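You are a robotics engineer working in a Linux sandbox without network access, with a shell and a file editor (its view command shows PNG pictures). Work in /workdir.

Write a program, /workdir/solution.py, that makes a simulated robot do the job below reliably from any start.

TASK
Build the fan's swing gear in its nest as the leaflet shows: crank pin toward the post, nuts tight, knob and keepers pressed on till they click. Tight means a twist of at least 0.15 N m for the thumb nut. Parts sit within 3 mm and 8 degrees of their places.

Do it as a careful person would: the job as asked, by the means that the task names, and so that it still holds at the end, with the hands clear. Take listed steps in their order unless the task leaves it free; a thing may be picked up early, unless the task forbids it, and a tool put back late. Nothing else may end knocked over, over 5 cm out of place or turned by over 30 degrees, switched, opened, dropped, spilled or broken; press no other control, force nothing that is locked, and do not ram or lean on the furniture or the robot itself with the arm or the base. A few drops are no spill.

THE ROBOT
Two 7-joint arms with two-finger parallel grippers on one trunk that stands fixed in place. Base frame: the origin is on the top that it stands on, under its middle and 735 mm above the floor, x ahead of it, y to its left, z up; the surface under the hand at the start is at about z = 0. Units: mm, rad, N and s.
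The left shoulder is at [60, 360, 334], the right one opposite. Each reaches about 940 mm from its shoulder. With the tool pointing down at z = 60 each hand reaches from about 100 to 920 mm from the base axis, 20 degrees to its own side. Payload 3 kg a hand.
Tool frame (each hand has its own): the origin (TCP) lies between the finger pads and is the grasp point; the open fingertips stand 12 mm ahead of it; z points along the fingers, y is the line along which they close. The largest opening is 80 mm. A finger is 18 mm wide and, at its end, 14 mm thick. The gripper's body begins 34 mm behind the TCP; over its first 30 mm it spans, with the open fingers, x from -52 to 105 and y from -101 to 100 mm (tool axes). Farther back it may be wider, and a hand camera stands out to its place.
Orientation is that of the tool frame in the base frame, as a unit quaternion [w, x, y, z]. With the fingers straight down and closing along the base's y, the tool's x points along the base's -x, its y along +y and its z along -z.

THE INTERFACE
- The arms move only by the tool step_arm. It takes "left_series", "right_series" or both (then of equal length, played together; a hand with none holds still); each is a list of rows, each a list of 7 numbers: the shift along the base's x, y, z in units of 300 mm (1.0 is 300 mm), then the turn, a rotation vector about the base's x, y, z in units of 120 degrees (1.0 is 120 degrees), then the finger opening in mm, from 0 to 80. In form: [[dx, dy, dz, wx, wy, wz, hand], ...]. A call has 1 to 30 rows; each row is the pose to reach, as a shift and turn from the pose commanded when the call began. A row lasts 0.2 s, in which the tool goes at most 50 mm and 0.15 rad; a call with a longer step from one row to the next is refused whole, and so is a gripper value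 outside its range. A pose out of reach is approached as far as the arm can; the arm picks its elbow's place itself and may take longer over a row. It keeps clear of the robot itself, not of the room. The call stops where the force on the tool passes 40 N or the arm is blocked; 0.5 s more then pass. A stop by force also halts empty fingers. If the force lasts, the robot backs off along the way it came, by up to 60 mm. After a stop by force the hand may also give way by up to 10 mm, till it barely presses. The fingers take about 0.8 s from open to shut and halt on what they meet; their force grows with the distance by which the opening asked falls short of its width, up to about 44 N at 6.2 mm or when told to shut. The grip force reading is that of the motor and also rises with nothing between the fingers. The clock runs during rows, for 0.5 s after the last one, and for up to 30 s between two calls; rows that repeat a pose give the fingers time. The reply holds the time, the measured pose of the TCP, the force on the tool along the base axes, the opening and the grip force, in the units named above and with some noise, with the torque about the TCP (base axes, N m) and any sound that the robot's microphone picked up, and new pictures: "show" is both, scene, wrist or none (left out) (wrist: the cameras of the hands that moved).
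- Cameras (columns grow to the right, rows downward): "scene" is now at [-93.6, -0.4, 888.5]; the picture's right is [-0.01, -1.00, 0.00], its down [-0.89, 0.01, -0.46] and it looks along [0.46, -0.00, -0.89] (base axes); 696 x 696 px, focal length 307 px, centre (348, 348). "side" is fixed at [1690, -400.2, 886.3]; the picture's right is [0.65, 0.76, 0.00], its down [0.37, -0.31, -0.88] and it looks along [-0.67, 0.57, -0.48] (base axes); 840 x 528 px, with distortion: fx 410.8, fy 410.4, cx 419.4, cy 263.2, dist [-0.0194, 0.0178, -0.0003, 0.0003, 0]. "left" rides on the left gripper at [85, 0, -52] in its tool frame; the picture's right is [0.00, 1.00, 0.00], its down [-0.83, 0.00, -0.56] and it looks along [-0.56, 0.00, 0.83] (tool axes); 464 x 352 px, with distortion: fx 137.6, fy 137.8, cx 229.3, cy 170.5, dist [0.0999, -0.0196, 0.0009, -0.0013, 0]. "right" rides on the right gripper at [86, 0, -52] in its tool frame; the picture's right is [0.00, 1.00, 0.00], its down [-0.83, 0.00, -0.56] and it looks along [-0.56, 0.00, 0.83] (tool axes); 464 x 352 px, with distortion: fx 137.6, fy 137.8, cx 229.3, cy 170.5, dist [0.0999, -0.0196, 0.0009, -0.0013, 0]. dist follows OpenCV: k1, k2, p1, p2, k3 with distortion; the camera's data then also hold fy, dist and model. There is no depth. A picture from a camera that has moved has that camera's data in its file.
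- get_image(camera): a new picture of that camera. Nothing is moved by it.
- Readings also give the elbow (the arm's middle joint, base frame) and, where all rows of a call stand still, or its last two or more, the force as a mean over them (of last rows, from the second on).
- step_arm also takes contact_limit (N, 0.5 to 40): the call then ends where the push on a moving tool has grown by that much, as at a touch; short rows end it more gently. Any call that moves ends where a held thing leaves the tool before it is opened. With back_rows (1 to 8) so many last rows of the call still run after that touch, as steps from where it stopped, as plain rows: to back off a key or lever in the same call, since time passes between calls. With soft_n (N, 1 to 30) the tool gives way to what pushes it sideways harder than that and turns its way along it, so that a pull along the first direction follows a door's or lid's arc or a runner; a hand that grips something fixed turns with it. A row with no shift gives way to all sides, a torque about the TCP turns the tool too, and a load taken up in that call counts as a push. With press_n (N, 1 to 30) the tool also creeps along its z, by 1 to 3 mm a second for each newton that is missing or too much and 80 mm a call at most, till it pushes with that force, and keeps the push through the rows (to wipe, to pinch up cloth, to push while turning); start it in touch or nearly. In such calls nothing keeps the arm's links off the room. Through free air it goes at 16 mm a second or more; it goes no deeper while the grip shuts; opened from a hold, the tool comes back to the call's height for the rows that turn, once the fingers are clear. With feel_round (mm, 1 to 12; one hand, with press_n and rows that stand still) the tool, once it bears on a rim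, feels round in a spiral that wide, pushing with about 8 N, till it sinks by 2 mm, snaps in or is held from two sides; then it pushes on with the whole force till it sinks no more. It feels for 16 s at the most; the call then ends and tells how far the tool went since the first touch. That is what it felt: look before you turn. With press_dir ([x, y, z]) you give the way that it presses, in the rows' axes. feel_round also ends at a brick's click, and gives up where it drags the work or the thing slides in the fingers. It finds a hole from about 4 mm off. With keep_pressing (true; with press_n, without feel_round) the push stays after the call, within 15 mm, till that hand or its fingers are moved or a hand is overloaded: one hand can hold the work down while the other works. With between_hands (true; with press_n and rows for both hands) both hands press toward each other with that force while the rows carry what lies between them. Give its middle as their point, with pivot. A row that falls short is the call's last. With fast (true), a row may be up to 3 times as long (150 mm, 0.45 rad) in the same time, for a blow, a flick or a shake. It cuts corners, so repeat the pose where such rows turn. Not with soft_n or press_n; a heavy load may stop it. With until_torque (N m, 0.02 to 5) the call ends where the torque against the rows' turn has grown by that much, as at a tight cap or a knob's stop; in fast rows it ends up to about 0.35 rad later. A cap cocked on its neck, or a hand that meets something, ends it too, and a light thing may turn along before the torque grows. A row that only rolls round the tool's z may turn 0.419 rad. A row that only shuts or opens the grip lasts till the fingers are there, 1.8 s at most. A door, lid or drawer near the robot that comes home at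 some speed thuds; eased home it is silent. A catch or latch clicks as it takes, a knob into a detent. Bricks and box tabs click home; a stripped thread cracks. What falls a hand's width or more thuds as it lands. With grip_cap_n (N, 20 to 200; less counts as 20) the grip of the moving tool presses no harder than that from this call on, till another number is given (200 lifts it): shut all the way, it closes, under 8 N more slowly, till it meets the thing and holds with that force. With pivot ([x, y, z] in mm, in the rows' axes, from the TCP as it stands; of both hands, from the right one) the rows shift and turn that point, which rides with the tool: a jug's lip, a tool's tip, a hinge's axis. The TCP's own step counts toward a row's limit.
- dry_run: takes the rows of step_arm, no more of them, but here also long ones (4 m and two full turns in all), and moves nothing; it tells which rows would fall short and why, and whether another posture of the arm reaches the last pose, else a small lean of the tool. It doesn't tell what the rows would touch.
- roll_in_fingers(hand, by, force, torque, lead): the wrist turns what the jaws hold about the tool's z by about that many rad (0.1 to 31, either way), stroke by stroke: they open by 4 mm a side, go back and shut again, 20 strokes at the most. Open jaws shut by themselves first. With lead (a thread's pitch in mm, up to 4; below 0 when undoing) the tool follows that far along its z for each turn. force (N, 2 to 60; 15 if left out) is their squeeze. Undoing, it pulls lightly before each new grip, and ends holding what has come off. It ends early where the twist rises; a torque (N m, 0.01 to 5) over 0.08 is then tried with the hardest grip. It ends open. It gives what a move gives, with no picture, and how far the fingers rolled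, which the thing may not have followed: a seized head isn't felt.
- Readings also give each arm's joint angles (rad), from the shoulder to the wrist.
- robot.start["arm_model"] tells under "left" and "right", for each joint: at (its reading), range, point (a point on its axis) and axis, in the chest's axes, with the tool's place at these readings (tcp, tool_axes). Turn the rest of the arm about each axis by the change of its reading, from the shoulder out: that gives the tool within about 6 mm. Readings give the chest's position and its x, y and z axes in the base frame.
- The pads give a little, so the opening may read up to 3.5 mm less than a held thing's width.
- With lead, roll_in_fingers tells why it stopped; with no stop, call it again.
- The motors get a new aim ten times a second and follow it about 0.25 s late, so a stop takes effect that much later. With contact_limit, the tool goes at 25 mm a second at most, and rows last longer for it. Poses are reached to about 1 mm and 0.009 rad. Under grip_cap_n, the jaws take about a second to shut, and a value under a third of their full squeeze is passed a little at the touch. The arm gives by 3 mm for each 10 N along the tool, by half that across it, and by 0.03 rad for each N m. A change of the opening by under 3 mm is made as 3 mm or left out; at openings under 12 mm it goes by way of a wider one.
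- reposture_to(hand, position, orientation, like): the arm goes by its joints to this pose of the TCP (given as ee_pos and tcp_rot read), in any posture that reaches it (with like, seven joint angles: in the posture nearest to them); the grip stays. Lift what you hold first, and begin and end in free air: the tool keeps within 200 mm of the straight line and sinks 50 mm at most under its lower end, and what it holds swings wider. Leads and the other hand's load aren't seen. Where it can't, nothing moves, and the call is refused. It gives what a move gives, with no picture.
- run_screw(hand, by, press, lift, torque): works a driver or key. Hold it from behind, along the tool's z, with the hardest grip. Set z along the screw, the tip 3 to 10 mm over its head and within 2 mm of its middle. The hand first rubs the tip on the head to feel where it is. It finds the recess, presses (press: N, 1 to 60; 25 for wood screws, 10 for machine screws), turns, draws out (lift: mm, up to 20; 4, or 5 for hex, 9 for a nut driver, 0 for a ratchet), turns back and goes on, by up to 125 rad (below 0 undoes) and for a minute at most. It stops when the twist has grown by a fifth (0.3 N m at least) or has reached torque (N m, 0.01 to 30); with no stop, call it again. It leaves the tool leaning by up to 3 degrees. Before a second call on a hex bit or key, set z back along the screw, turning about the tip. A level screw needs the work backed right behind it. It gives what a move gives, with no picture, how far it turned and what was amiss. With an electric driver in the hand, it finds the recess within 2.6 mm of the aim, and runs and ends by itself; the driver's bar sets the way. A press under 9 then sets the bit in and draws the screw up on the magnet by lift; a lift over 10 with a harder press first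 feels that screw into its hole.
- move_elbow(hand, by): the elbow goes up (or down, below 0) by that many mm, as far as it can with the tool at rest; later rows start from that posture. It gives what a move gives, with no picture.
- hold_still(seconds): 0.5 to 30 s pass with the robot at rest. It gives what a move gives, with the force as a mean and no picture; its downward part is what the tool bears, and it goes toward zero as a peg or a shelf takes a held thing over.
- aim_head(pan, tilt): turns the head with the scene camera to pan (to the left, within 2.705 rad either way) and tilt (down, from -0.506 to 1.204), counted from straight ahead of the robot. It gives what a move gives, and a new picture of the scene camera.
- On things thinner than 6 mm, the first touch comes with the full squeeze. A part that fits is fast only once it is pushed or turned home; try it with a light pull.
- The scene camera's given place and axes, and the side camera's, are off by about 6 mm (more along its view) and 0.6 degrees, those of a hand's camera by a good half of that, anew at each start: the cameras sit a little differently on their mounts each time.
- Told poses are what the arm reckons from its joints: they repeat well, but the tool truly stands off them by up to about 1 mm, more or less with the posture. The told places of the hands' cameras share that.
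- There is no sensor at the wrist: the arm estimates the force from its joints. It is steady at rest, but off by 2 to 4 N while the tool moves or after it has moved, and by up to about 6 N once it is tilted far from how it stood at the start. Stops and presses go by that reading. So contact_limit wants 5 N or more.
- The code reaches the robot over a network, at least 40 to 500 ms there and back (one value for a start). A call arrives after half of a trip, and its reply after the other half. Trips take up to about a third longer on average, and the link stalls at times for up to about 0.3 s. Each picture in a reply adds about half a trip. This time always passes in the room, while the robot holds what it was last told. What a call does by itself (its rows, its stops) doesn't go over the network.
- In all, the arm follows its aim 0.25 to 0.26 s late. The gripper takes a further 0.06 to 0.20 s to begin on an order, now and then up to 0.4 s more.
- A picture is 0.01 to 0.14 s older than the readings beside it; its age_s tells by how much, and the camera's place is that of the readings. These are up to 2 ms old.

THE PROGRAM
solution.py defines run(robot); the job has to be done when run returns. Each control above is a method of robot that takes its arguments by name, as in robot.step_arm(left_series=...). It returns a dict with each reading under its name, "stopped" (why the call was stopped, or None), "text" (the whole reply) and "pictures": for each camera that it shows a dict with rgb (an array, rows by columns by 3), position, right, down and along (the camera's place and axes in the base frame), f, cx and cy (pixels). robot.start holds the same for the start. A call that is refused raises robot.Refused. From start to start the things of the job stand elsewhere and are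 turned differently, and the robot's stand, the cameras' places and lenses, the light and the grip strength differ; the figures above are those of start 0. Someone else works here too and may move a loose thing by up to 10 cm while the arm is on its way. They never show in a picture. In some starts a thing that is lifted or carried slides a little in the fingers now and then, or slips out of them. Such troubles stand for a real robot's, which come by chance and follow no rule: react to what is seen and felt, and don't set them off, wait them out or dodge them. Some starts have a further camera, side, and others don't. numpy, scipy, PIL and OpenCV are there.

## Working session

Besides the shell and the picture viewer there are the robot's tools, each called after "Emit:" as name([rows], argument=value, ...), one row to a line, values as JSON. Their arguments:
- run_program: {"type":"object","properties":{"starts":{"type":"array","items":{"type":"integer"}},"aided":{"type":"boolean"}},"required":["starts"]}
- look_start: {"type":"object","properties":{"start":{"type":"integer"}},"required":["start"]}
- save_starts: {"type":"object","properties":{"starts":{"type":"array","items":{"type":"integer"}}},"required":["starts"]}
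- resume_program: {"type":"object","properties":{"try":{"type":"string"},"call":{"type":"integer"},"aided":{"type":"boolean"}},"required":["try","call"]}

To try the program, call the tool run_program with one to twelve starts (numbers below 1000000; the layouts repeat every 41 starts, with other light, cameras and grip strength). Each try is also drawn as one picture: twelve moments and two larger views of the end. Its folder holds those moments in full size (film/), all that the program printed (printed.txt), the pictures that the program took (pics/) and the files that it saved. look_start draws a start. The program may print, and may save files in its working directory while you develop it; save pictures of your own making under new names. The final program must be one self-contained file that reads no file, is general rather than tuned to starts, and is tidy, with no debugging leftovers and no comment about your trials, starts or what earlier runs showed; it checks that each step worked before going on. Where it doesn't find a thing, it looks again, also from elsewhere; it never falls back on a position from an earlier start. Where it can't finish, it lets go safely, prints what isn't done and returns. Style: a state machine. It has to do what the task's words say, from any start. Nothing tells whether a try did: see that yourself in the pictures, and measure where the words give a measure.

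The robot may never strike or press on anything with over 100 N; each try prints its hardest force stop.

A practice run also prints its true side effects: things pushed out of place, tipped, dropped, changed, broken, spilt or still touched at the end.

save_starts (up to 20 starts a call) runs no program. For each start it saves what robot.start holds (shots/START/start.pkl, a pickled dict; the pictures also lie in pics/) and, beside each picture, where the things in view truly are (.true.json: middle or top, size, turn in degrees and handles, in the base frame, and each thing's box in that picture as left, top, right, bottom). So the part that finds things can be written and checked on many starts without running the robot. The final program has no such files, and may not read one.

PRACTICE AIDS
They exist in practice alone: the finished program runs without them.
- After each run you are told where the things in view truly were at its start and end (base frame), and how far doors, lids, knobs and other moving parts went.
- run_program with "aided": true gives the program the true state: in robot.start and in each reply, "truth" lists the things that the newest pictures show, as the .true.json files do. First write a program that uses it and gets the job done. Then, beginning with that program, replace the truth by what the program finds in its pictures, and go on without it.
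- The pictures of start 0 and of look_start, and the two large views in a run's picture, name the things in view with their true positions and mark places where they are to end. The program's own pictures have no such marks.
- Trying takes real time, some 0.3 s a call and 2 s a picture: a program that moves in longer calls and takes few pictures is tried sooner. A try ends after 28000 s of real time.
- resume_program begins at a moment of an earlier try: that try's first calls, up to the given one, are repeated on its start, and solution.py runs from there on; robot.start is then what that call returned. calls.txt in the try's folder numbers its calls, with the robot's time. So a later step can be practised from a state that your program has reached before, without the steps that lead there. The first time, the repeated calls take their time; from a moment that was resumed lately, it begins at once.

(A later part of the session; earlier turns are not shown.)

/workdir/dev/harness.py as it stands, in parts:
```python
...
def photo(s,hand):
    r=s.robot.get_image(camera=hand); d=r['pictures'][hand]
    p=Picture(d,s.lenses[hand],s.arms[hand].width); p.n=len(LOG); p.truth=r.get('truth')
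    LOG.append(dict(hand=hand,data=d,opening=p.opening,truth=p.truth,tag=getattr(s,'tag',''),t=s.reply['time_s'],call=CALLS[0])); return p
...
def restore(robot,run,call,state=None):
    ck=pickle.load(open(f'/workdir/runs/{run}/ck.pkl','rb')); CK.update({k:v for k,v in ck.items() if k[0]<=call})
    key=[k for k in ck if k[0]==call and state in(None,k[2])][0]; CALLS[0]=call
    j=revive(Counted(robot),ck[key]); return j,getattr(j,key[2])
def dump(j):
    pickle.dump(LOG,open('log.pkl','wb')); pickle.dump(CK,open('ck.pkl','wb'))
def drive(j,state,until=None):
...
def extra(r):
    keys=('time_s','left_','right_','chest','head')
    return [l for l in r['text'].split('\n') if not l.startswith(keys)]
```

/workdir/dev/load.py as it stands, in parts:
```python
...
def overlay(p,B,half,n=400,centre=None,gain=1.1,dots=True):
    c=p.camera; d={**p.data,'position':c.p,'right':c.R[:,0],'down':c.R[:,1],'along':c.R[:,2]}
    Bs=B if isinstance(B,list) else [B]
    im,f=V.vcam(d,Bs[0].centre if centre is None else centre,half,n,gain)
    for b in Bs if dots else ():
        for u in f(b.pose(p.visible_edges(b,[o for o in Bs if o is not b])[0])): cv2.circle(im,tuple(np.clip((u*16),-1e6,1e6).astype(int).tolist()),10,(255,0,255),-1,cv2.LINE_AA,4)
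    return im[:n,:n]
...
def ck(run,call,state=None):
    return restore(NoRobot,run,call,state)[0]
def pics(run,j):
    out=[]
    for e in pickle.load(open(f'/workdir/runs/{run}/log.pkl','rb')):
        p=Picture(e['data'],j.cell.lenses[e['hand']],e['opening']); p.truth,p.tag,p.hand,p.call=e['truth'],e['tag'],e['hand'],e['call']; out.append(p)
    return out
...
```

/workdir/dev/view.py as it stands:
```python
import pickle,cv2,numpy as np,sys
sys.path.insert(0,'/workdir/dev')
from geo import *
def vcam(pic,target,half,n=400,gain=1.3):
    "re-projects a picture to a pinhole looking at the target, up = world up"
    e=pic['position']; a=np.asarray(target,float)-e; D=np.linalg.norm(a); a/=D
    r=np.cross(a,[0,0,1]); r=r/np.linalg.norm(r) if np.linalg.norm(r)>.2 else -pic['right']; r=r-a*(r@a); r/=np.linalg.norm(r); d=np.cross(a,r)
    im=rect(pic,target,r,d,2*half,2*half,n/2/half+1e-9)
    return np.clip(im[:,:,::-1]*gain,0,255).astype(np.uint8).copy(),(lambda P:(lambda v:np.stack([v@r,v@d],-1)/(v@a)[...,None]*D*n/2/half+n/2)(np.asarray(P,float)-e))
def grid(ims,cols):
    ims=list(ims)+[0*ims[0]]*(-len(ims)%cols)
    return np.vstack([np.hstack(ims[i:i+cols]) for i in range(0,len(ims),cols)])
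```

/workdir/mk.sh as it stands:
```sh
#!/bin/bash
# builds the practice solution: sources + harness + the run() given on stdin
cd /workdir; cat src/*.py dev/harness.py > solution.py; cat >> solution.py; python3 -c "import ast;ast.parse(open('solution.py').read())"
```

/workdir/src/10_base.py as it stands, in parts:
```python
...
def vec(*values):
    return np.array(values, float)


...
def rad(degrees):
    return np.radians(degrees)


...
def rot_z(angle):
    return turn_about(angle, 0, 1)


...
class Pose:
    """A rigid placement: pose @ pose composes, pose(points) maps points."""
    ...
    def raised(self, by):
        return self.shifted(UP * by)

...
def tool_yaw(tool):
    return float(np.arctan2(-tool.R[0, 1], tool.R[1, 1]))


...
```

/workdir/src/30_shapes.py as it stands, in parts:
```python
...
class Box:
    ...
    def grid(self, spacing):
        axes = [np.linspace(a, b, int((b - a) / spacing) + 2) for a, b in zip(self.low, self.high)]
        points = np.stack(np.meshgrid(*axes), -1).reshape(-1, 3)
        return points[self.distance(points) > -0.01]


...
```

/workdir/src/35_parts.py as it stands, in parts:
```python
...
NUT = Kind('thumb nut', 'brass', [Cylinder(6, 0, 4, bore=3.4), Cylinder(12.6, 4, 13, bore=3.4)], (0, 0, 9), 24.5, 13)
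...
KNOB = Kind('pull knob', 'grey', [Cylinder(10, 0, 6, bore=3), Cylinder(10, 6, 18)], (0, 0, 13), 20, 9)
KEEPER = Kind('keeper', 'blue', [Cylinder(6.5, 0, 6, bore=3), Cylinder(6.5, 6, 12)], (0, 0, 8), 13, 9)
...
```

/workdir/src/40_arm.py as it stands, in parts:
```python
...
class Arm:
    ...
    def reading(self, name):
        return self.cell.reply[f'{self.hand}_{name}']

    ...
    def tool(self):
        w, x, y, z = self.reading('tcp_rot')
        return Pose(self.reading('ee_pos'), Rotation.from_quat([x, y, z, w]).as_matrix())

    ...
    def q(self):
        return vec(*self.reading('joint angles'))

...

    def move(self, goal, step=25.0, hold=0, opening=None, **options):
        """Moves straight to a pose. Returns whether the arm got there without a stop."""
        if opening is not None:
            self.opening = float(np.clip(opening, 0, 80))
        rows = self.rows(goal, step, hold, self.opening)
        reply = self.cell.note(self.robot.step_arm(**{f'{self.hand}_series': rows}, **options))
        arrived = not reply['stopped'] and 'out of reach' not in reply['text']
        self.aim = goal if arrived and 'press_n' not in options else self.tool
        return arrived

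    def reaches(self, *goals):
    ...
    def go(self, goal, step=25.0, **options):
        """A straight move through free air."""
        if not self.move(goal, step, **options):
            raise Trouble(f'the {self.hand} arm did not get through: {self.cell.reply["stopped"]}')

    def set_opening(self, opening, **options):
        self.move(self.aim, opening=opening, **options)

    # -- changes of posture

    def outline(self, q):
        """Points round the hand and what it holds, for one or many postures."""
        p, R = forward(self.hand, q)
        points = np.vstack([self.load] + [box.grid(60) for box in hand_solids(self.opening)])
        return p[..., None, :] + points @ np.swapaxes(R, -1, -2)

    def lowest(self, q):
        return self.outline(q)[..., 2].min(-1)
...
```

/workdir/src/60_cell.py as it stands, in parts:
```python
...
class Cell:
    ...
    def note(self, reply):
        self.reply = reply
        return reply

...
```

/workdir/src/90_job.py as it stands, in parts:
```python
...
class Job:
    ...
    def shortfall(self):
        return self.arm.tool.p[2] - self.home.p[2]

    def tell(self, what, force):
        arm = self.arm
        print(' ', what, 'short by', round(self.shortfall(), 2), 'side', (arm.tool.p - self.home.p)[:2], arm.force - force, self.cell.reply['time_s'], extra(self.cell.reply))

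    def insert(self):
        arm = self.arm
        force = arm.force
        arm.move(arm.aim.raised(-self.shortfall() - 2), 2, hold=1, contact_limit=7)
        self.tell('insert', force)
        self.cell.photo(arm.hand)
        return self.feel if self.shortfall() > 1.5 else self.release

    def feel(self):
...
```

```bash
cd /workdir; sed 's/"\(left\|right\) joints allow[^"]*",//' runs/013_start2/printed.txt | cut -c1-260 | head -95
```

```text
[121] t=237 pic=0 step 2 clutch spindle: feel
  feel short by 0.79 side [1.1 0.3] [ 0.4 -0.5  0.5] 240.4 [ 'the right tool went since the first touch: [0.8, 0.3, -8.9]', 'stopped in row 3 (right hand): it sank and bears again, or is held from two sides; the commanded pose is now the measured one']
[123] t=240 pic=1 step 2 clutch spindle: release
[126] t=244 pic=2 step 3 idler gear: choose
[126] t=244 pic=2 step 3 idler gear: pick
  near [ 0.08 -0.46 -0.15] [0. 0. 0.] 0.91
  width 13.3 [-0.1 -2.3  0.2] [ 0.42 -0.44 -0.5 ]
  held [0.35 0.28 0.04] [-0.06  0.01  0.01] 0.72
[134] t=258 pic=4 step 3 idler gear: carry
[138] t=267 pic=4 step 3 idler gear: align
  case [-0.41 -0.11  0.13] [-0.04 -0.    0.2 ] 0.71
  part [0.02 0.09 0.04] [-0.01  0.13  0.  ] 0.53
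  error [-0.83 -0.06  0.37] [-0.2  -0.07  0.36]
  case [-0.38 -0.26  0.17] [-0.02 -0.03  0.24] 0.7
  part [0.06 0.15 0.08] [0.01 0.03 0.  ] 0.48
  error [ 0.01  0.16 -0.57] [ 0.31 -0.05 -0.09]
[141] t=268 pic=6 step 3 idler gear: insert
  insert short by 0.34 side [0.13 0.51] [-1.9 -1.8  5.7] 274.0 ["right joints allow a turn about the tool's z of: [2.443, -4.712]"]
[143] t=274 pic=7 step 3 idler gear: release
[146] t=278 pic=8 step 4 crank gear: choose
[146] t=278 pic=8 step 4 crank gear: pick
  near [-0.68  0.33 -0.32] [0.   0.   0.08] 0.73
  width 20.5 [-0.6  0.2  1.1] [-0.22 -0.03  0.27]
  held [-0.58 -0.39  0.03] [-0.42 -0.06 -0.32] 0.67
[154] t=295 pic=10 step 4 crank gear: carry
[157] t=305 pic=10 step 4 crank gear: align
  case [0.42 0.23 0.47] [ 0.03 -0.09  0.1 ] 0.75
  part [-0.91 -0.22  0.07] [-0.06 -0.5  -0.07] 0.6
  error [-0.04  0.04  1.07] [0.27 0.17 0.  ]
[158] t=305 pic=11 step 4 crank gear: insert
  insert short by -0.04 side [ 0.36 -0.72] [-2.5  1.1  4.4] 308.6 ["left joints allow a turn about the tool's z of: [6.283, -1.047]"]
[160] t=309 pic=12 step 4 crank gear: release
[163] t=313 pic=13 step 5 worm gear: choose
[163] t=313 pic=13 step 5 worm gear: pick
  near [ 0.33  0.12 -0.11] [0. 0. 0.] 0.73
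  width 13.7 [ 0.5 -0.1 -0.8] [ 0.57 -0.32 -0.19]
  held [-0.45 -0.34 -0.01] [-0.01  0.    0.  ] 0.67
[170] t=326 pic=15 step 5 worm gear: carry
[173] t=332 pic=15 step 5 worm gear: align
  case [-0.3  -0.27 -0.71] [0.02 0.02 0.06] 0.67
  part [ 0.02 -0.25 -0.02] [-0.01 -0.08  0.  ] 0.57
  error [-0.89 -0.5  -0.17] [-0.12  0.08 -0.11]
  case [-0.33 -0.48 -0.41] [0.02 0.02 0.11] 0.63
  part [ 0.12 -0.15 -0.03] [-0.02 -0.01 -0.  ] 0.54
  error [-0.07  0.67 -0.04] [-0.13  0.09 -0.07]
[177] t=336 pic=17 step 5 worm gear: insert
  insert short by 1.16 side [0.78 0.37] [-0.5  0.9  1.3] 342.8 [ "stopped in row 28 (left hand): the force on the tool changed by as much as was asked; the commanded pose now lies on the row's line, as far along as the tool got"]
[179] t=343 pic=18 step 5 worm gear: release
[182] t=347 pic=19 step 6 clutch spring: choose
[182] t=347 pic=19 step 6 clutch spring: pick
  near [ 1.59 -1.    0.05] [0. 0. 0.] 0.54
  width 11.7 [-1.2  1.1  0.4] [ 0.42 -0.8   0.65]
  held [-0.01 -0.04 -0.01] [-0.   -0.02 -0.  ] 0.58
[189] t=362 pic=21 step 6 clutch spring: carry
[192] t=369 pic=21 step 6 clutch spring: align
  case [-0.15 -0.24 -0.29] [-0.02 -0.05  0.07] 0.67
  part [0.46 0.06 0.06] [0.   0.01 0.  ] 0.67
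  error [ 0.02 -0.33 -0.5 ] [ 0.02 -0.05  0.09]
[193] t=369 pic=22 step 6 clutch spring: insert
  insert short by 24.2 side [ 0.27 -0.55] [-1.9 -0.5  2.8] 372.0 [ "stopped in row 8 (left hand): the force on the tool changed by as much as was asked; the commanded pose now lies on the row's line, as far along as the tool got"]
[195] t=372 pic=23 step 6 clutch spring: feel
  feel short by 0.1 side [ 0.27 -2.75] [ 2.  -0.8  1. ] 378.6 [ 'the left tool went since the first touch: [-0.8, -2.1, -24.1]', 'stopped in row 3 (left hand): it sank and bears again, or is held from two sides; the commanded pose is now the measured one']
[197] t=379 pic=24 step 6 clutch spring: release
[200] t=382 pic=25 step 7 lid: choose
[200] t=382 pic=25 step 7 lid: pick
  near [-0.24 -0.33 -0.22] [ 0.    0.   -0.34] 0.67
  width 57.8 [ 2.   0.7 -0.3] [0.59 0.13 0.62]
  held [ 0.04 -0.36 -0.07] [-0.08 -0.19 -0.07] 0.71
[207] t=393 pic=27 step 7 lid: carry
[210] t=400 pic=27 step 7 lid: align
  case [-0.37 -0.11  0.13] [-0.01  0.01  0.02] 0.51
  part [ 0.13 -0.31 -0.21] [-0.03 -0.14  0.02] 0.9
  error [-0.3  -0.19  0.31] [-0.09 -0.04  0.06]
[211] t=400 pic=28 step 7 lid: insert
  insert short by -0.04 side [0.5  0.11] [-1.3  1.   3.7] 404.2 [ "stopped in row 15 (left hand): the force on the tool changed by as much as was asked; the commanded pose now lies on the row's line, as far along as the tool got"]
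[213] t=404 pic=29 step 7 lid: release
[216] t=408 pic=30 step 8 thumb nut: choose
[216] t=408 pic=30 step 8 thumb nut: pick
  near [ 0.89 -0.16 -0.04] [0. 0. 0.] 0.8
  width 23.8 [-0.9  1.6  0.9] [ 0.11 -0.14  0.34]
  held [-0.24 -0.42  0.03] [0.   0.06 0.  ] 0.77
[223] t=420 pic=32 step 8 thumb nut: carry
[226] t=426 pic=32 step 8 thumb nut: align
  case [ 0.33 -0.38 -0.13] [-0.02  0.07  0.17] 0.56
  part [-0.12 -0.25  0.05] [-0.01  0.33 -0.  ] 0.74
  error [ 0.13 -0.39 -0.37] [ 0.11 -0.03  0.17]
  case [0.3  0.02 0.18] [-0.07  0.06  0.05] 0.59
  part [-0.1  -0.28  0.04] [-0.01  0.31 -0.  ] 0.75
  error [ 0.09 -0.02 -0.06] [ 0.06 -0.03  0.05]
[229] t=428 pic=34 step 8 thumb nut: insert
  insert short by 6.63 side [ 0.24 -0.29] [0.5 1.4 0.2] 431.2 [ "stopped in row 8 (left hand): the force on the tool changed by as much as was asked; the commanded pose now lies on the row's line, as far along as the tool got"]
[231] t=431 pic=35 step 8 thumb nut: feel
  feel short by 6.13 side [0.74 0.71] [-0.1 -3.2 -0.2] 438.3 [ 'the left tool went since the first touch: [0.4, 1.0, -0.2]', 'stopped in row 3 (left hand): it sank and bears again, or is held from two sides; the commanded pose is now the measured one']
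  TROUBLE blocked
[233] t=438 pic=36 step 8 thumb nut: recover
```

```bash
cd /workdir; cat > /tmp/a.py <<'E'
exec(open('dev/load.py').read())
j=ck('013_start2',233); c=j.cell
P=pics('013_start2',j)
ims=[]
for i in (7,12,18,21,22,23,24,29,33,34,35):
    p=P[i]; print(i,p.tag,[(t['name'],t['centre'],t['size'],t['yaw'],t['tilt'],t['foot_top_z']) for t in p.truth if np.linalg.norm(np.array(t['centre'])[:2]-(360,50))<60 and 'case'!=t['name'][-4:] and 'board' not in t['name']])
    ctr=c.board((0,32,45)) if 18<=i<=24 else c.board((0,0,30)) if i<33 else c.board((41,0,55))
    ims+= [overlay(p,[c.case],25 if i>=21 and i!=29 else 55,400,ctr,dots=False)]
p=P[19]; ims.append(overlay(p,[c.case],20,400,vec(291,-361,17),dots=False))
cv2.imwrite('/tmp/a.png',V.grid(ims,4))
E
python3 /tmp/a.py
```

```text
7 3 release [('worm shaft', [353.0, 101.0, 33.0], [14.0, 83.0, 14.0], -90.0, 0, [27.0, 40.0]), ('clutch spindle', [360.0, 82.0, 47.0], [15.0, 15.0, 63.0], -79.0, 0, [15.0, 78.0]), ('idler axle', [360.0, 56.0, 35.0], [6.0, 6.0, 39.0], -91.0, 0, [15.0, 54.0]), ('idler gear', [360.0, 56.0, 35.0], [35.0, 35.0, 22.0], 86.0, 0, [24.0, 46.0])]
12 4 release [('worm shaft', [353.0, 101.0, 33.0], [14.0, 83.0, 14.0], -90.0, 0, [27.0, 40.0]), ('clutch spindle', [360.0, 82.0, 47.0], [15.0, 15.0, 63.0], -79.0, 0, [15.0, 78.0]), ('idler axle', [360.0, 56.0, 35.0], [6.0, 6.0, 39.0], -91.0, 0, [15.0, 54.0]), ('idler gear', [360.0, 56.0, 35.0], [35.0, 35.0, 22.0], 86.0, 0, [24.0, 46.0]), ('crank gear', [360.0, 26.0, 47.0], [43.0, 43.0, 63.0], -90.0, 0, [15.0, 78.0])]
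18 5 release [('worm shaft', [353.0, 101.0, 33.0], [14.0, 83.0, 14.0], -90.0, 0, [27.0, 40.0]), ('clutch spindle', [360.0, 82.0, 47.0], [15.0, 15.0, 63.0], -79.0, 0, [15.0, 78.0]), ('idler axle', [360.0, 56.0, 35.0], [6.0, 6.0, 39.0], -91.0, 0, [15.0, 54.0]), ('idler gear', [360.0, 56.0, 35.0], [35.0, 35.0, 22.0], 86.0, 0, [24.0, 46.0]), ('crank gear', [360.0, 26.0, 47.0], [43.0, 43.0, 63.0], -90.0, 0, [15.0, 78.0]), ('worm gear', [359.0, 82.0, 38.0], [27.0, 27.0, 16.0], 164.0, 0, [30.0, 46.0])]
21 6 align [('worm shaft', [353.0, 101.0, 33.0], [14.0, 83.0, 14.0], -90.0, 0, [27.0, 40.0]), ('clutch spindle', [360.0, 82.0, 47.0], [15.0, 15.0, 63.0], -79.0, 0, [15.0, 78.0]), ('idler axle', [360.0, 56.0, 35.0], [6.0, 6.0, 39.0], -91.0, 0, [15.0, 54.0]), ('idler gear', [360.0, 56.0, 35.0], [35.0, 35.0, 22.0], 86.0, 0, [24.0, 46.0]), ('crank gear', [360.0, 26.0, 47.0], [43.0, 43.0, 63.0], -90.0, 0, [15.0, 78.0]), ('worm gear', [359.0, 82.0, 38.0], [27.0, 27.0, 16.0], 164.0, 0, [30.0, 46.0]), ('clutch spring', [359.0, 84.0, 87.0], [13.0, 13.0, 10.0], 59.0, 0, [82.0, 93.0])]
22 6 insert [('worm shaft', [353.0, 101.0, 33.0], [14.0, 83.0, 14.0], -90.0, 0, [27.0, 40.0]), ('clutch spindle', [360.0, 82.0, 47.0], [15.0, 15.0, 63.0], -79.0, 0, [15.0, 78.0]), ('idler axle', [360.0, 56.0, 35.0], [6.0, 6.0, 39.0], -91.0, 0, [15.0, 54.0]), ('idler gear', [360.0, 56.0, 35.0], [35.0, 35.0, 22.0], 86.0, 0, [24.0, 46.0]), ('crank gear', [360.0, 26.0, 47.0], [43.0, 43.0, 63.0], -90.0, 0, [15.0, 78.0]), ('worm gear', [359.0, 82.0, 38.0], [27.0, 27.0, 16.0], 164.0, 0, [30.0, 46.0]), ('clutch spring', [359.0, 83.0, 75.0], [13.0, 13.0, 10.0], 59.0, 0, [70.0, 80.0])]
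23 6 feel [('worm shaft', [353.0, 101.0, 33.0], [14.0, 83.0, 14.0], -90.0, 0, [27.0, 40.0]), ('clutch spindle', [360.0, 81.0, 47.0], [15.0, 15.0, 63.0], -79.0, 1, [15.0, 78.0]), ('idler axle', [360.0, 56.0, 35.0], [6.0, 6.0, 39.0], -91.0, 0, [15.0, 54.0]), ('idler gear', [360.0, 56.0, 35.0], [35.0, 35.0, 22.0], 86.0, 0, [24.0, 46.0]), ('crank gear', [360.0, 26.0, 47.0], [43.0, 43.0, 63.0], -90.0, 0, [15.0, 78.0]), ('worm gear', [360.0, 82.0, 38.0], [27.0, 27.0, 16.0], 165.0, 1, [30.0, 46.0]), ('clutch spring', [359.0, 81.0, 51.0], [13.0, 13.0, 10.0], 59.0, 2, [46.0, 56.0])]
24 6 release [('worm shaft', [353.0, 101.0, 33.0], [14.0, 83.0, 14.0], -90.0, 0, [27.0, 40.0]), ('clutch spindle', [360.0, 82.0, 47.0], [15.0, 15.0, 63.0], -79.0, 0, [15.0, 78.0]), ('idler axle', [360.0, 56.0, 35.0], [6.0, 6.0, 39.0], -91.0, 0, [15.0, 54.0]), ('idler gear', [360.0, 56.0, 35.0], [35.0, 35.0, 22.0], 86.0, 0, [24.0, 46.0]), ('crank gear', [360.0, 26.0, 47.0], [43.0, 43.0, 63.0], -90.0, 0, [15.0, 78.0]), ('worm gear', [360.0, 82.0, 38.0], [27.0, 27.0, 16.0], 165.0, 0, [30.0, 46.0]), ('clutch spring', [359.0, 82.0, 51.0], [13.0, 13.0, 10.0], 59.0, 0, [46.0, 56.0])]
29 7 release [('worm shaft', [353.0, 101.0, 33.0], [14.0, 83.0, 14.0], -90.0, 0, [27.0, 40.0]), ('clutch spindle', [360.0, 82.0, 47.0], [15.0, 15.0, 63.0], -79.0, 0, [15.0, 78.0]), ('idler axle', [360.0, 56.0, 35.0], [6.0, 6.0, 39.0], -91.0, 0, [15.0, 54.0]), ('idler gear', [360.0, 56.0, 35.0], [35.0, 35.0, 22.0], 86.0, 0, [24.0, 46.0]), ('crank gear', [360.0, 26.0, 47.0], [43.0, 43.0, 63.0], -90.0, 0, [15.0, 78.0]), ('worm gear', [360.0, 82.0, 38.0], [27.0, 27.0, 16.0], 165.0, 0, [30.0, 46.0]), ('gear case lid', [360.0, 56.0, 49.0], [116.0, 100.0, 22.0], -90.0, 0, [38.0, 60.0])]
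33 8 align [('worm shaft', [353.0, 101.0, 33.0], [14.0, 83.0, 14.0], -90.0, 0, [27.0, 40.0]), ('clutch spindle', [360.0, 82.0, 47.0], [15.0, 15.0, 63.0], -79.0, 0, [15.0, 78.0]), ('idler axle', [360.0, 56.0, 35.0], [6.0, 6.0, 39.0], -91.0, 0, [15.0, 54.0]), ('idler gear', [360.0, 56.0, 35.0], [35.0, 35.0, 22.0], 86.0, 0, [24.0, 46.0]), ('crank gear', [360.0, 26.0, 47.0], [43.0, 43.0, 63.0], -90.0, 0, [15.0, 78.0]), ('worm gear', [360.0, 82.0, 38.0], [27.0, 27.0, 16.0], 165.0, 0, [30.0, 46.0]), ('gear case lid', [360.0, 56.0, 49.0], [116.0, 100.0, 22.0], -90.0, 0, [38.0, 60.0]), ('thumb nut', [400.0, 50.0, 83.0], [25.0, 24.0, 13.0], -97.0, 0, [77.0, 90.0])]
34 8 insert [('worm shaft', [353.0, 101.0, 33.0], [14.0, 83.0, 14.0], -90.0, 0, [27.0, 40.0]), ('clutch spindle', [360.0, 82.0, 47.0], [15.0, 15.0, 63.0], -79.0, 0, [15.0, 78.0]), ('idler axle', [360.0, 56.0, 35.0], [6.0, 6.0, 39.0], -92.0, 0, [15.0, 54.0]), ('idler gear', [360.0, 56.0, 35.0], [35.0, 35.0, 22.0], 86.0, 0, [24.0, 46.0]), ('crank gear', [360.0, 26.0, 47.0], [43.0, 43.0, 63.0], -91.0, 0, [15.0, 78.0]), ('worm gear', [360.0, 82.0, 38.0], [27.0, 27.0, 16.0], 164.0, 0, [30.0, 46.0]), ('gear case lid', [360.0, 55.0, 49.0], [116.0, 100.0, 22.0], -90.0, 0, [38.0, 60.0]), ('thumb nut', [401.0, 50.0, 72.0], [25.0, 24.0, 13.0], -98.0, 0, [66.0, 79.0])]
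35 8 feel [('worm shaft', [353.0, 101.0, 33.0], [14.0, 83.0, 14.0], -90.0, 0, [27.0, 40.0]), ('clutch spindle', [360.0, 83.0, 47.0], [15.0, 15.0, 63.0], -78.0, 0, [15.0, 78.0]), ('idler axle', [360.0, 57.0, 35.0], [6.0, 6.0, 39.0], -91.0, 0, [15.0, 54.0]), ('idler gear', [360.0, 57.0, 35.0], [35.0, 35.0, 22.0], 86.0, 0, [24.0, 46.0]), ('crank gear', [360.0, 27.0, 47.0], [43.0, 43.0, 63.0], -90.0, 0, [15.0, 78.0]), ('worm gear', [360.0, 83.0, 38.0], [27.0, 27.0, 16.0], 165.0, 0, [30.0, 46.0]), ('gear case lid', [361.0, 56.0, 49.0], [116.0, 100.0, 22.0], -90.0, 0, [38.0, 60.0]), ('thumb nut', [401.0, 51.0, 72.0], [25.0, 24.0, 13.0], -99.0, 0, [66.0, 79.0])]
```

View /tmp/a.png

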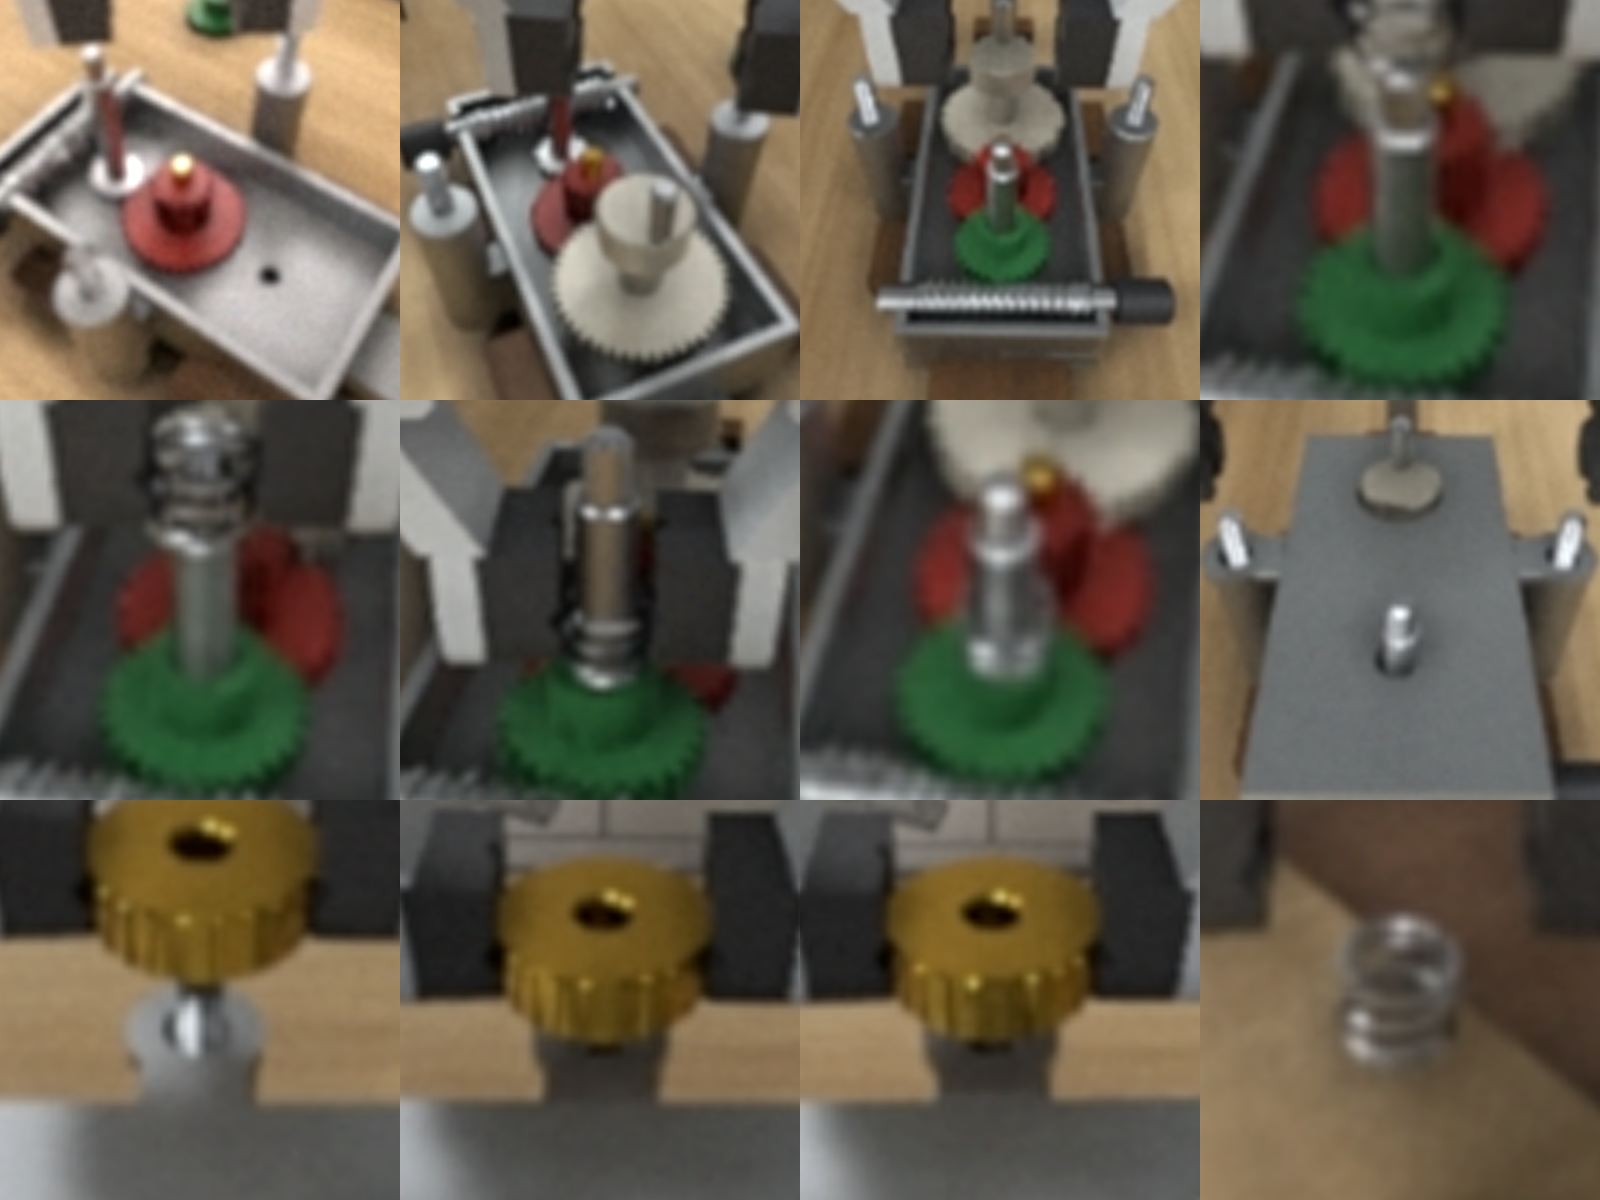

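```bash
cd /workdir; cat >> dev/harness.py <<'E'
def true(p,*names): return [(t['name'],t['centre'],t['yaw'],t['tilt'],t['foot_top_z']) for t in (p.truth or []) if any(n in t['name'] for n in names)]
E
./mk.sh <<'E'
def run(robot):
    j,st=restore(robot,'013_start2',231,'feel'); a=j.arm; c=j.cell
    for by in (3.14,3.14,6.28,12,12,12):
        z=a.tool.p[2]
        r=c.note(j.robot.roll_in_fingers(hand=a.hand,by=by,force=20,torque=0.3,lead=1.5))
        print(by,r['time_s'],dt(a.tool),a.width,a.force,a.reading('moment'),extra(r),r['stopped'],[k for k in r if not k.startswith(('left','right'))])
        print('   ',true(c.photo(a.hand),'nut','case'))
        if 'twist' in r['text'] and 'rose' in r['text']: break
    dump(j)
def dt(t): return f'{t.p} yaw {np.degrees(tool_yaw(t)):.0f} lean {np.degrees(np.arcsin(t.R[2,0])):.1f}'
E
```

```text
(no output)
```

Emit:
resume_program(try="013_start2", call=231, aided=true)

```text
start 2: the program ran to its end; ended at 635 s after 12 calls; force stops 0; side effects: none; picture: runs/014_start2/film.png
truly, at the start (base frame, mm): worm shaft middle [294.0, 220.0, 26.0], turned -90.0 degrees; clutch spindle middle [270.0, 300.0, 44.0], turned -90.0 degrees; idler gear middle [312.0, 381.0, 23.0], turned 56.0 degrees; crank gear middle [374.0, 417.0, 44.0], turned 178.0 degrees; worm gear middle [460.0, 112.0, 20.0], turned -115.0 degrees; gear case lid middle [437.0, -215.0, 23.0], turned -100.0 degrees; swing link middle [335.0, -150.0, 23.0], turned -90.0 degrees; thumb nut middle [299.0, -178.0, 19.0], turned -117.0 degrees; thumb nut middle [134.0, -216.0, 7.0], turned -6.0 degrees; pull knob middle [249.0, -337.0, 21.0], turned 39.0 degrees; link keeper middle [413.0, -361.0, 18.0], turned -166.0 degrees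; link keeper middle [440.0, -315.0, 18.0], turned 27.0 degrees; swing gear leaflet middle [632.0, 50.0, 133.0], turned -90.0 degrees; gear case middle [360.0, 32.0, 45.0], turned -90.0 degrees; swing gear board middle [360.0, 50.0, 14.0], turned -90.0 degrees
truly, at the end (base frame, mm): worm shaft middle [353.0, 101.0, 33.0], turned -89.0 degrees; clutch spindle middle [360.0, 81.0, 47.0], turned -67.0 degrees; idler gear middle [360.0, 56.0, 35.0], turned 86.0 degrees; crank gear middle [360.0, 26.0, 47.0], turned -90.0 degrees; gear case lid middle [361.0, 55.0, 49.0], turned -90.0 degrees; swing link middle [335.0, -150.0, 23.0], turned -90.0 degrees; thumb nut middle [401.0, 50.0, 66.0], turned -136.0 degrees; thumb nut middle [134.0, -216.0, 7.0], turned -6.0 degrees; pull knob middle [249.0, -337.0, 21.0], turned 39.0 degrees; link keeper middle [413.0, -361.0, 18.0], turned -166.0 degrees; link keeper middle [440.0, -315.0, 18.0], turned 27.0 degrees; gear case middle [360.0, 32.0, 45.0], turned -90.0 degrees; swing gear board middle [360.0, 50.0, 14.0], turned -90.0 degrees; swing gear leaflet middle [632.0, 50.0, 133.0], turned -90.0 degrees
position', 'chest axes', 'head pan, tilt', 'fingers rolled', 'strokes', 'truth', 'pictures']
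    [('gear case lid', [360.0, 56.0, 49.0], -90.0, 0, [38.0, 60.0]), ('thumb nut', [401.0, 50.0, 71.0], -99.0, 0, [65.0, 78.0]), ('thumb nut', [134.0, -216.0, 7.0], -6.0, 0, [0.0, 13.0]), ('gear case', [360.0, 32.0, 45.0], -90.0, 0, [12.0, 78.0])]
6.28 501.8 [400.7  49.9  78.9] yaw 179 lean 0.2 38.0 [ 1.3 -0.3 -0.2] [-0.05, 0.03, -0.03] ['fingers rolled: 6.283', 'strokes: 4'] None ['stopped', 'text', 'time_s', 'chest position', 'chest axes', 'head pan, tilt', 'fingers rolled', 'strokes', 'truth', 'pictures']
    [('gear case lid', [360.0, 56.0, 49.0], -90.0, 0, [38.0, 60.0]), ('thumb nut', [401.0, 50.0, 70.0], -103.0, 0, [64.0, 77.0]), ('thumb nut', [134.0, -216.0, 7.0], -6.0, 0, [0.0, 13.0]), ('gear case', [360.0, 32.0, 45.0], -90.0, 0, [12.0, 78.0])]
12 553.7 [400.8  50.3  76.5] yaw -149 lean 0.8 37.4 [0.1 1.5 0.6] [-0.05, 0.11, 0.04] ['fingers rolled: 12.008', 'strokes: 6'] None ['stopped', 'text', 'time_s', 'chest position', 'chest axes', 'head pan, tilt', 'fingers rolled', 'strokes', 'truth', 'pictures']
    [('gear case lid', [360.0, 56.0, 49.0], -90.0, 0, [38.0, 60.0]), ('thumb nut', [401.0, 50.0, 68.0], -77.0, 0, [62.0, 75.0]), ('thumb nut', [134.0, -216.0, 7.0], -6.0, 0, [0.0, 13.0]), ('gear case', [360.0, 32.0, 45.0], -90.0, 0, [12.0, 78.0])]
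12 604.8 [400.8  50.9  74.7] yaw -117 lean 1.5 37.4 [-1.   1.6  0.1] [-0.3, 0.02, 0.03] ['fingers rolled: 12.008', 'strokes: 6'] None ['stopped', 'text', 'time_s', 'chest position', 'chest axes', 'head pan, tilt', 'fingers rolled', 'strokes', 'truth', 'pictures']
    [('gear case lid', [360.0, 56.0, 49.0], -90.0, 0, [38.0, 60.0]), ('thumb nut', [401.0, 51.0, 67.0], -45.0, 0, [60.0, 73.0]), ('thumb nut', [134.0, -216.0, 7.0], -6.0, 0, [0.0, 13.0]), ('gear case', [360.0, 32.0, 45.0], -90.0, 0, [12.0, 78.0])]
12 634.2 [401.4  50.2  74.8] yaw -136 lean 1.0 37.3 [0.8 1.3 0.1] [-0.34, 0.02, -0.09] ['fingers rolled: 3.421', 'strokes: 4', 'stopped: the twist at the wrist rose to the torque asked for'] the twist at the wrist rose to the torque asked for ['stopped', 'text', 'time_s', 'chest position', 'chest axes', 'head pan, tilt', 'fingers rolled', 'strokes', 'truth', 'pictures']
    [('gear case lid', [361.0, 55.0, 49.0], -90.0, 0, [38.0, 60.0]), ('thumb nut', [401.0, 50.0, 66.0], -136.0, 0, [60.0, 73.0]), ('thumb nut', [134.0, -216.0, 7.0], -6.0, 0, [0.0, 13.0]), ('gear case', [360.0, 32.0, 45.0], -90.0, 0, [12.0, 78.0])]
```

```bash
cd /workdir; python3 - <<'E'
s=open('src/40_arm.py').read()
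s=s.replace('''    # -- changes of posture
''','''    def roll(self, angle, **options):
        """Turns the tool about its own z. Returns whether it got round without a stop."""
        angles = np.linspace(0, angle, int(abs(angle) / 0.4) + 2)[1:]
        rows = [[0.0, 0.0, 0.0, *(self.aim.axis * a / rad(120)).tolist(), self.opening] for a in angles]
        return self.play(rows, self.aim @ Pose(R=rot_z(angle)), **options)

    # -- changes of posture
''')
s=s.replace('''        rows = self.rows(goal, step, hold, self.opening)
        reply = self.cell.note(self.robot.step_arm(**{f'{self.hand}_series': rows}, **options))
        arrived = not reply['stopped'] and 'out of reach' not in reply['text']
        self.aim = goal if arrived and 'press_n' not in options else self.tool
        return arrived
''','''        return self.play(self.rows(goal, step, hold, self.opening), goal, **options)
''')
s=s.replace('''    def move(self, goal''','''    def play(self, rows, goal, **options):
        reply = self.cell.note(self.robot.step_arm(**{f'{self.hand}_series': rows}, **options))
        arrived = not reply['stopped'] and 'out of reach' not in reply['text']
        self.aim = goal if arrived and 'press_n' not in options else self.tool
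        return arrived

    def move(self, goal''')
open('src/40_arm.py','w').write(s)
s=open('src/90_job.py').read()
s=s.replace('''        return self.feel if self.shortfall() > 1.5 else self.release
''','''        if self.kind is NUT:
            return self.screw
        if self.kind in (KNOB, KEEPER):
            return self.press
        return self.feel if self.shortfall() > 1.5 else self.release

    def screw(self):
        arm = self.arm
        wind = 1 if arm.hand == 'right' else -1
        turned = 0
        while turned < 34:
            stroke = min(2.45 - wind * (arm.q[6] + 0.785), 35 - turned)
            ok = arm.roll(stroke, until_torque=0.2)
            print('  stroke', stroke, ok, arm.q, arm.force, arm.reading('moment'), self.cell.reply['time_s'], extra(self.cell.reply))
            if not ok:
                break
            turned += stroke
            arm.set_opening(NUT.width + 9)
            arm.roll(-2.45 - wind * (arm.q[6] + 0.785))
            arm.move(arm.aim.raised(-stroke / 6.28))
            arm.set_opening(0)
            print('    ', arm.q, arm.width, arm.tool.p, true(self.cell.photo(arm.hand), 'nut') if self.step == 8 else '')
        r = self.cell.note(self.robot.roll_in_fingers(hand=arm.hand, by=12, force=20, torque=0.3, lead=1.0))
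        arm.aim = arm.tool
        print('  roll', r['time_s'], extra(r), arm.tool.p, true(self.cell.photo(arm.hand), 'nut'))
        return self.release

    def press(self):
        arm = self.arm
        for force in (6, 12, 20, 30):
            before = arm.force
            arm.move(arm.aim, hold=6, press_n=force, press_dir=[0, 0, -1], **({'feel_round': 3} if force == 6 else {}))
            self.tell(f'press {force}', before)
            print('    ', true(self.cell.photo(arm.hand), 'knob', 'keeper', 'link'))
            if 'click' in self.cell.reply['text']:
                break
        return self.release
''')
open('src/90_job.py','w').write(s)
E
./mk.sh <<'E'
def run(robot):
    j,st=restore(robot,'013_start2',231,'feel')
    drive(j,j.screw)
E
```

```text
(no output)
```

Emit:
resume_program(try="013_start2", call=231, aided=true)

```text
start 2: the program ran to its end; ended at 858 s after 167 calls; force stops 0; side effects: none; picture: runs/015_start2/film.png
truly, at the start (base frame, mm): worm shaft middle [294.0, 220.0, 26.0], turned -90.0 degrees; clutch spindle middle [270.0, 300.0, 44.0], turned -90.0 degrees; idler gear middle [312.0, 381.0, 23.0], turned 56.0 degrees; crank gear middle [374.0, 417.0, 44.0], turned 178.0 degrees; worm gear middle [460.0, 112.0, 20.0], turned -115.0 degrees; gear case lid middle [437.0, -215.0, 23.0], turned -100.0 degrees; swing link middle [335.0, -150.0, 23.0], turned -90.0 degrees; thumb nut middle [299.0, -178.0, 19.0], turned -117.0 degrees; thumb nut middle [134.0, -216.0, 7.0], turned -6.0 degrees; pull knob middle [249.0, -337.0, 21.0], turned 39.0 degrees; link keeper middle [413.0, -361.0, 18.0], turned -166.0 degrees; link keeper middle [440.0, -315.0, 18.0], turned 27.0 degrees; swing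 gear leaflet middle [632.0, 50.0, 133.0], turned -90.0 degrees; gear case middle [360.0, 32.0, 45.0], turned -90.0 degrees; swing gear board middle [360.0, 50.0, 14.0], turned -90.0 degrees
truly, at the end (base frame, mm): worm shaft middle [353.0, 101.0, 33.0], turned -90.0 degrees; clutch spindle middle [360.0, 82.0, 47.0], turned -65.0 degrees; crank gear middle [360.0, 25.0, 47.0], turned -85.0 degrees; gear case lid middle [360.0, 54.0, 49.0], turned -89.0 degrees; swing link middle [361.0, -10.0, 67.0], turned -91.0 degrees; thumb nut middle [401.0, 50.0, 69.0], turned 178.0 degrees; thumb nut middle [319.0, 49.0, 66.0], turned 96.0 degrees; pull knob middle [360.0, 82.0, 79.0], turned 140.0 degrees; link keeper middle [361.0, 18.0, 75.0], turned -119.0 degrees; link keeper middle [360.0, -38.0, 75.0], turned 89.0 degrees; gear case middle [360.0, 32.0, 45.0], turned -90.0 degrees; swing gear board middle [360.0, 50.0, 14.0], turned -90.0 degrees; swing gear leaflet middle [632.0, 50.0, 133.0], turned -90.0 degrees
-0.01 -0.12] 0.6
  part [0.12 0.05 0.03] [-0.   0.2  0. ] 0.73
  error [-0.94  0.3  -0.51] [ 0.14 -0.21  0.09]
  case [-0.21  0.51 -0.35] [ 0.03 -0.03 -0.12] 0.6
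  part [ 0.04 -0.01  0.02] [-0.   0.2  0. ] 0.83
  error [-0.1   0.62  0.44] [0.11 0.27 0.09]
[385] t=838 pic=40 step 13 keeper: insert
  insert short by 1.41 side [-0.32  0.93] [1.5 1.3 0.6] 840.0 ["right joints allow a turn about the tool's z of: [3.665, -3.665]", "stopped in row 8 (right hand): the force on the tool changed by as much as was asked; the commanded pose now lies on the row's line, as far along as the tool got"]
[387] t=840 pic=41 step 13 keeper: press
  press 6 short by 1.31 side [-0.02  0.43] [-0.7  0.5 -0.3] 845.3 ["right joints allow a turn about the tool's z of: [3.665, -3.665]", 'the right tool went since the first touch: [0.4, -0.8, 0.1]', 'stopped in row 7 (right hand): it sank and bears again, or is held from two sides; the commanded pose is now the measured one']
     [('swing link', [360.0, -10.0, 67.0], -91.0, 0, [64.0, 69.0]), ('pull knob', [360.0, 82.0, 79.0], 140.0, 0, [70.0, 88.0]), ('link keeper', [360.0, 18.0, 75.0], -119.0, 0, [69.0, 81.0]), ('link keeper', [360.0, -39.0, 77.0], 81.0, 0, [71.0, 83.0])]
  press 12 short by 1.11 side [0.28 0.83] [-3.7 -1.2 12.1] 848.1 ["right joints allow a turn about the tool's z of: [3.665, -3.665]"]
     [('swing link', [360.0, -10.0, 67.0], -91.0, 0, [64.0, 69.0]), ('pull knob', [360.0, 82.0, 79.0], 140.0, 0, [70.0, 88.0]), ('link keeper', [360.0, 18.0, 75.0], -119.0, 0, [69.0, 81.0]), ('link keeper', [360.0, -38.0, 76.0], 81.0, 1, [70.0, 83.0])]
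  press 20 short by 0.91 side [0.38 0.93] [-2.  -2.1  7.9] 851.0 ["right joints allow a turn about the tool's z of: [3.665, -3.665]"]
     [('swing link', [361.0, -10.0, 67.0], -91.0, 0, [64.0, 69.0]), ('pull knob', [360.0, 82.0, 79.0], 140.0, 0, [70.0, 88.0]), ('link keeper', [361.0, 18.0, 75.0], -119.0, 0, [69.0, 81.0]), ('link keeper', [360.0, -38.0, 76.0], 81.0, 0, [70.0, 82.0])]
   SOUND 394 ['heard: snap']
  press 30 short by -2.39 side [0.28 0.93] [-1.8 -3.3  9.5] 853.9 ["right joints allow a turn about the tool's z of: [3.665, -3.665]", 'heard: snap']
     [('swing link', [361.0, -10.0, 67.0], -91.0, 0, [64.0, 69.0]), ('pull knob', [360.0, 82.0, 79.0], 140.0, 0, [70.0, 88.0]), ('link keeper', [361.0, 18.0, 75.0], -119.0, 0, [69.0, 81.0]), ('link keeper', [360.0, -38.0, 75.0], 89.0, 0, [69.0, 81.0])]
[395] t=854 pic=45 step 13 keeper: release
[398] t=858 pic=46 step 14 : choose
```

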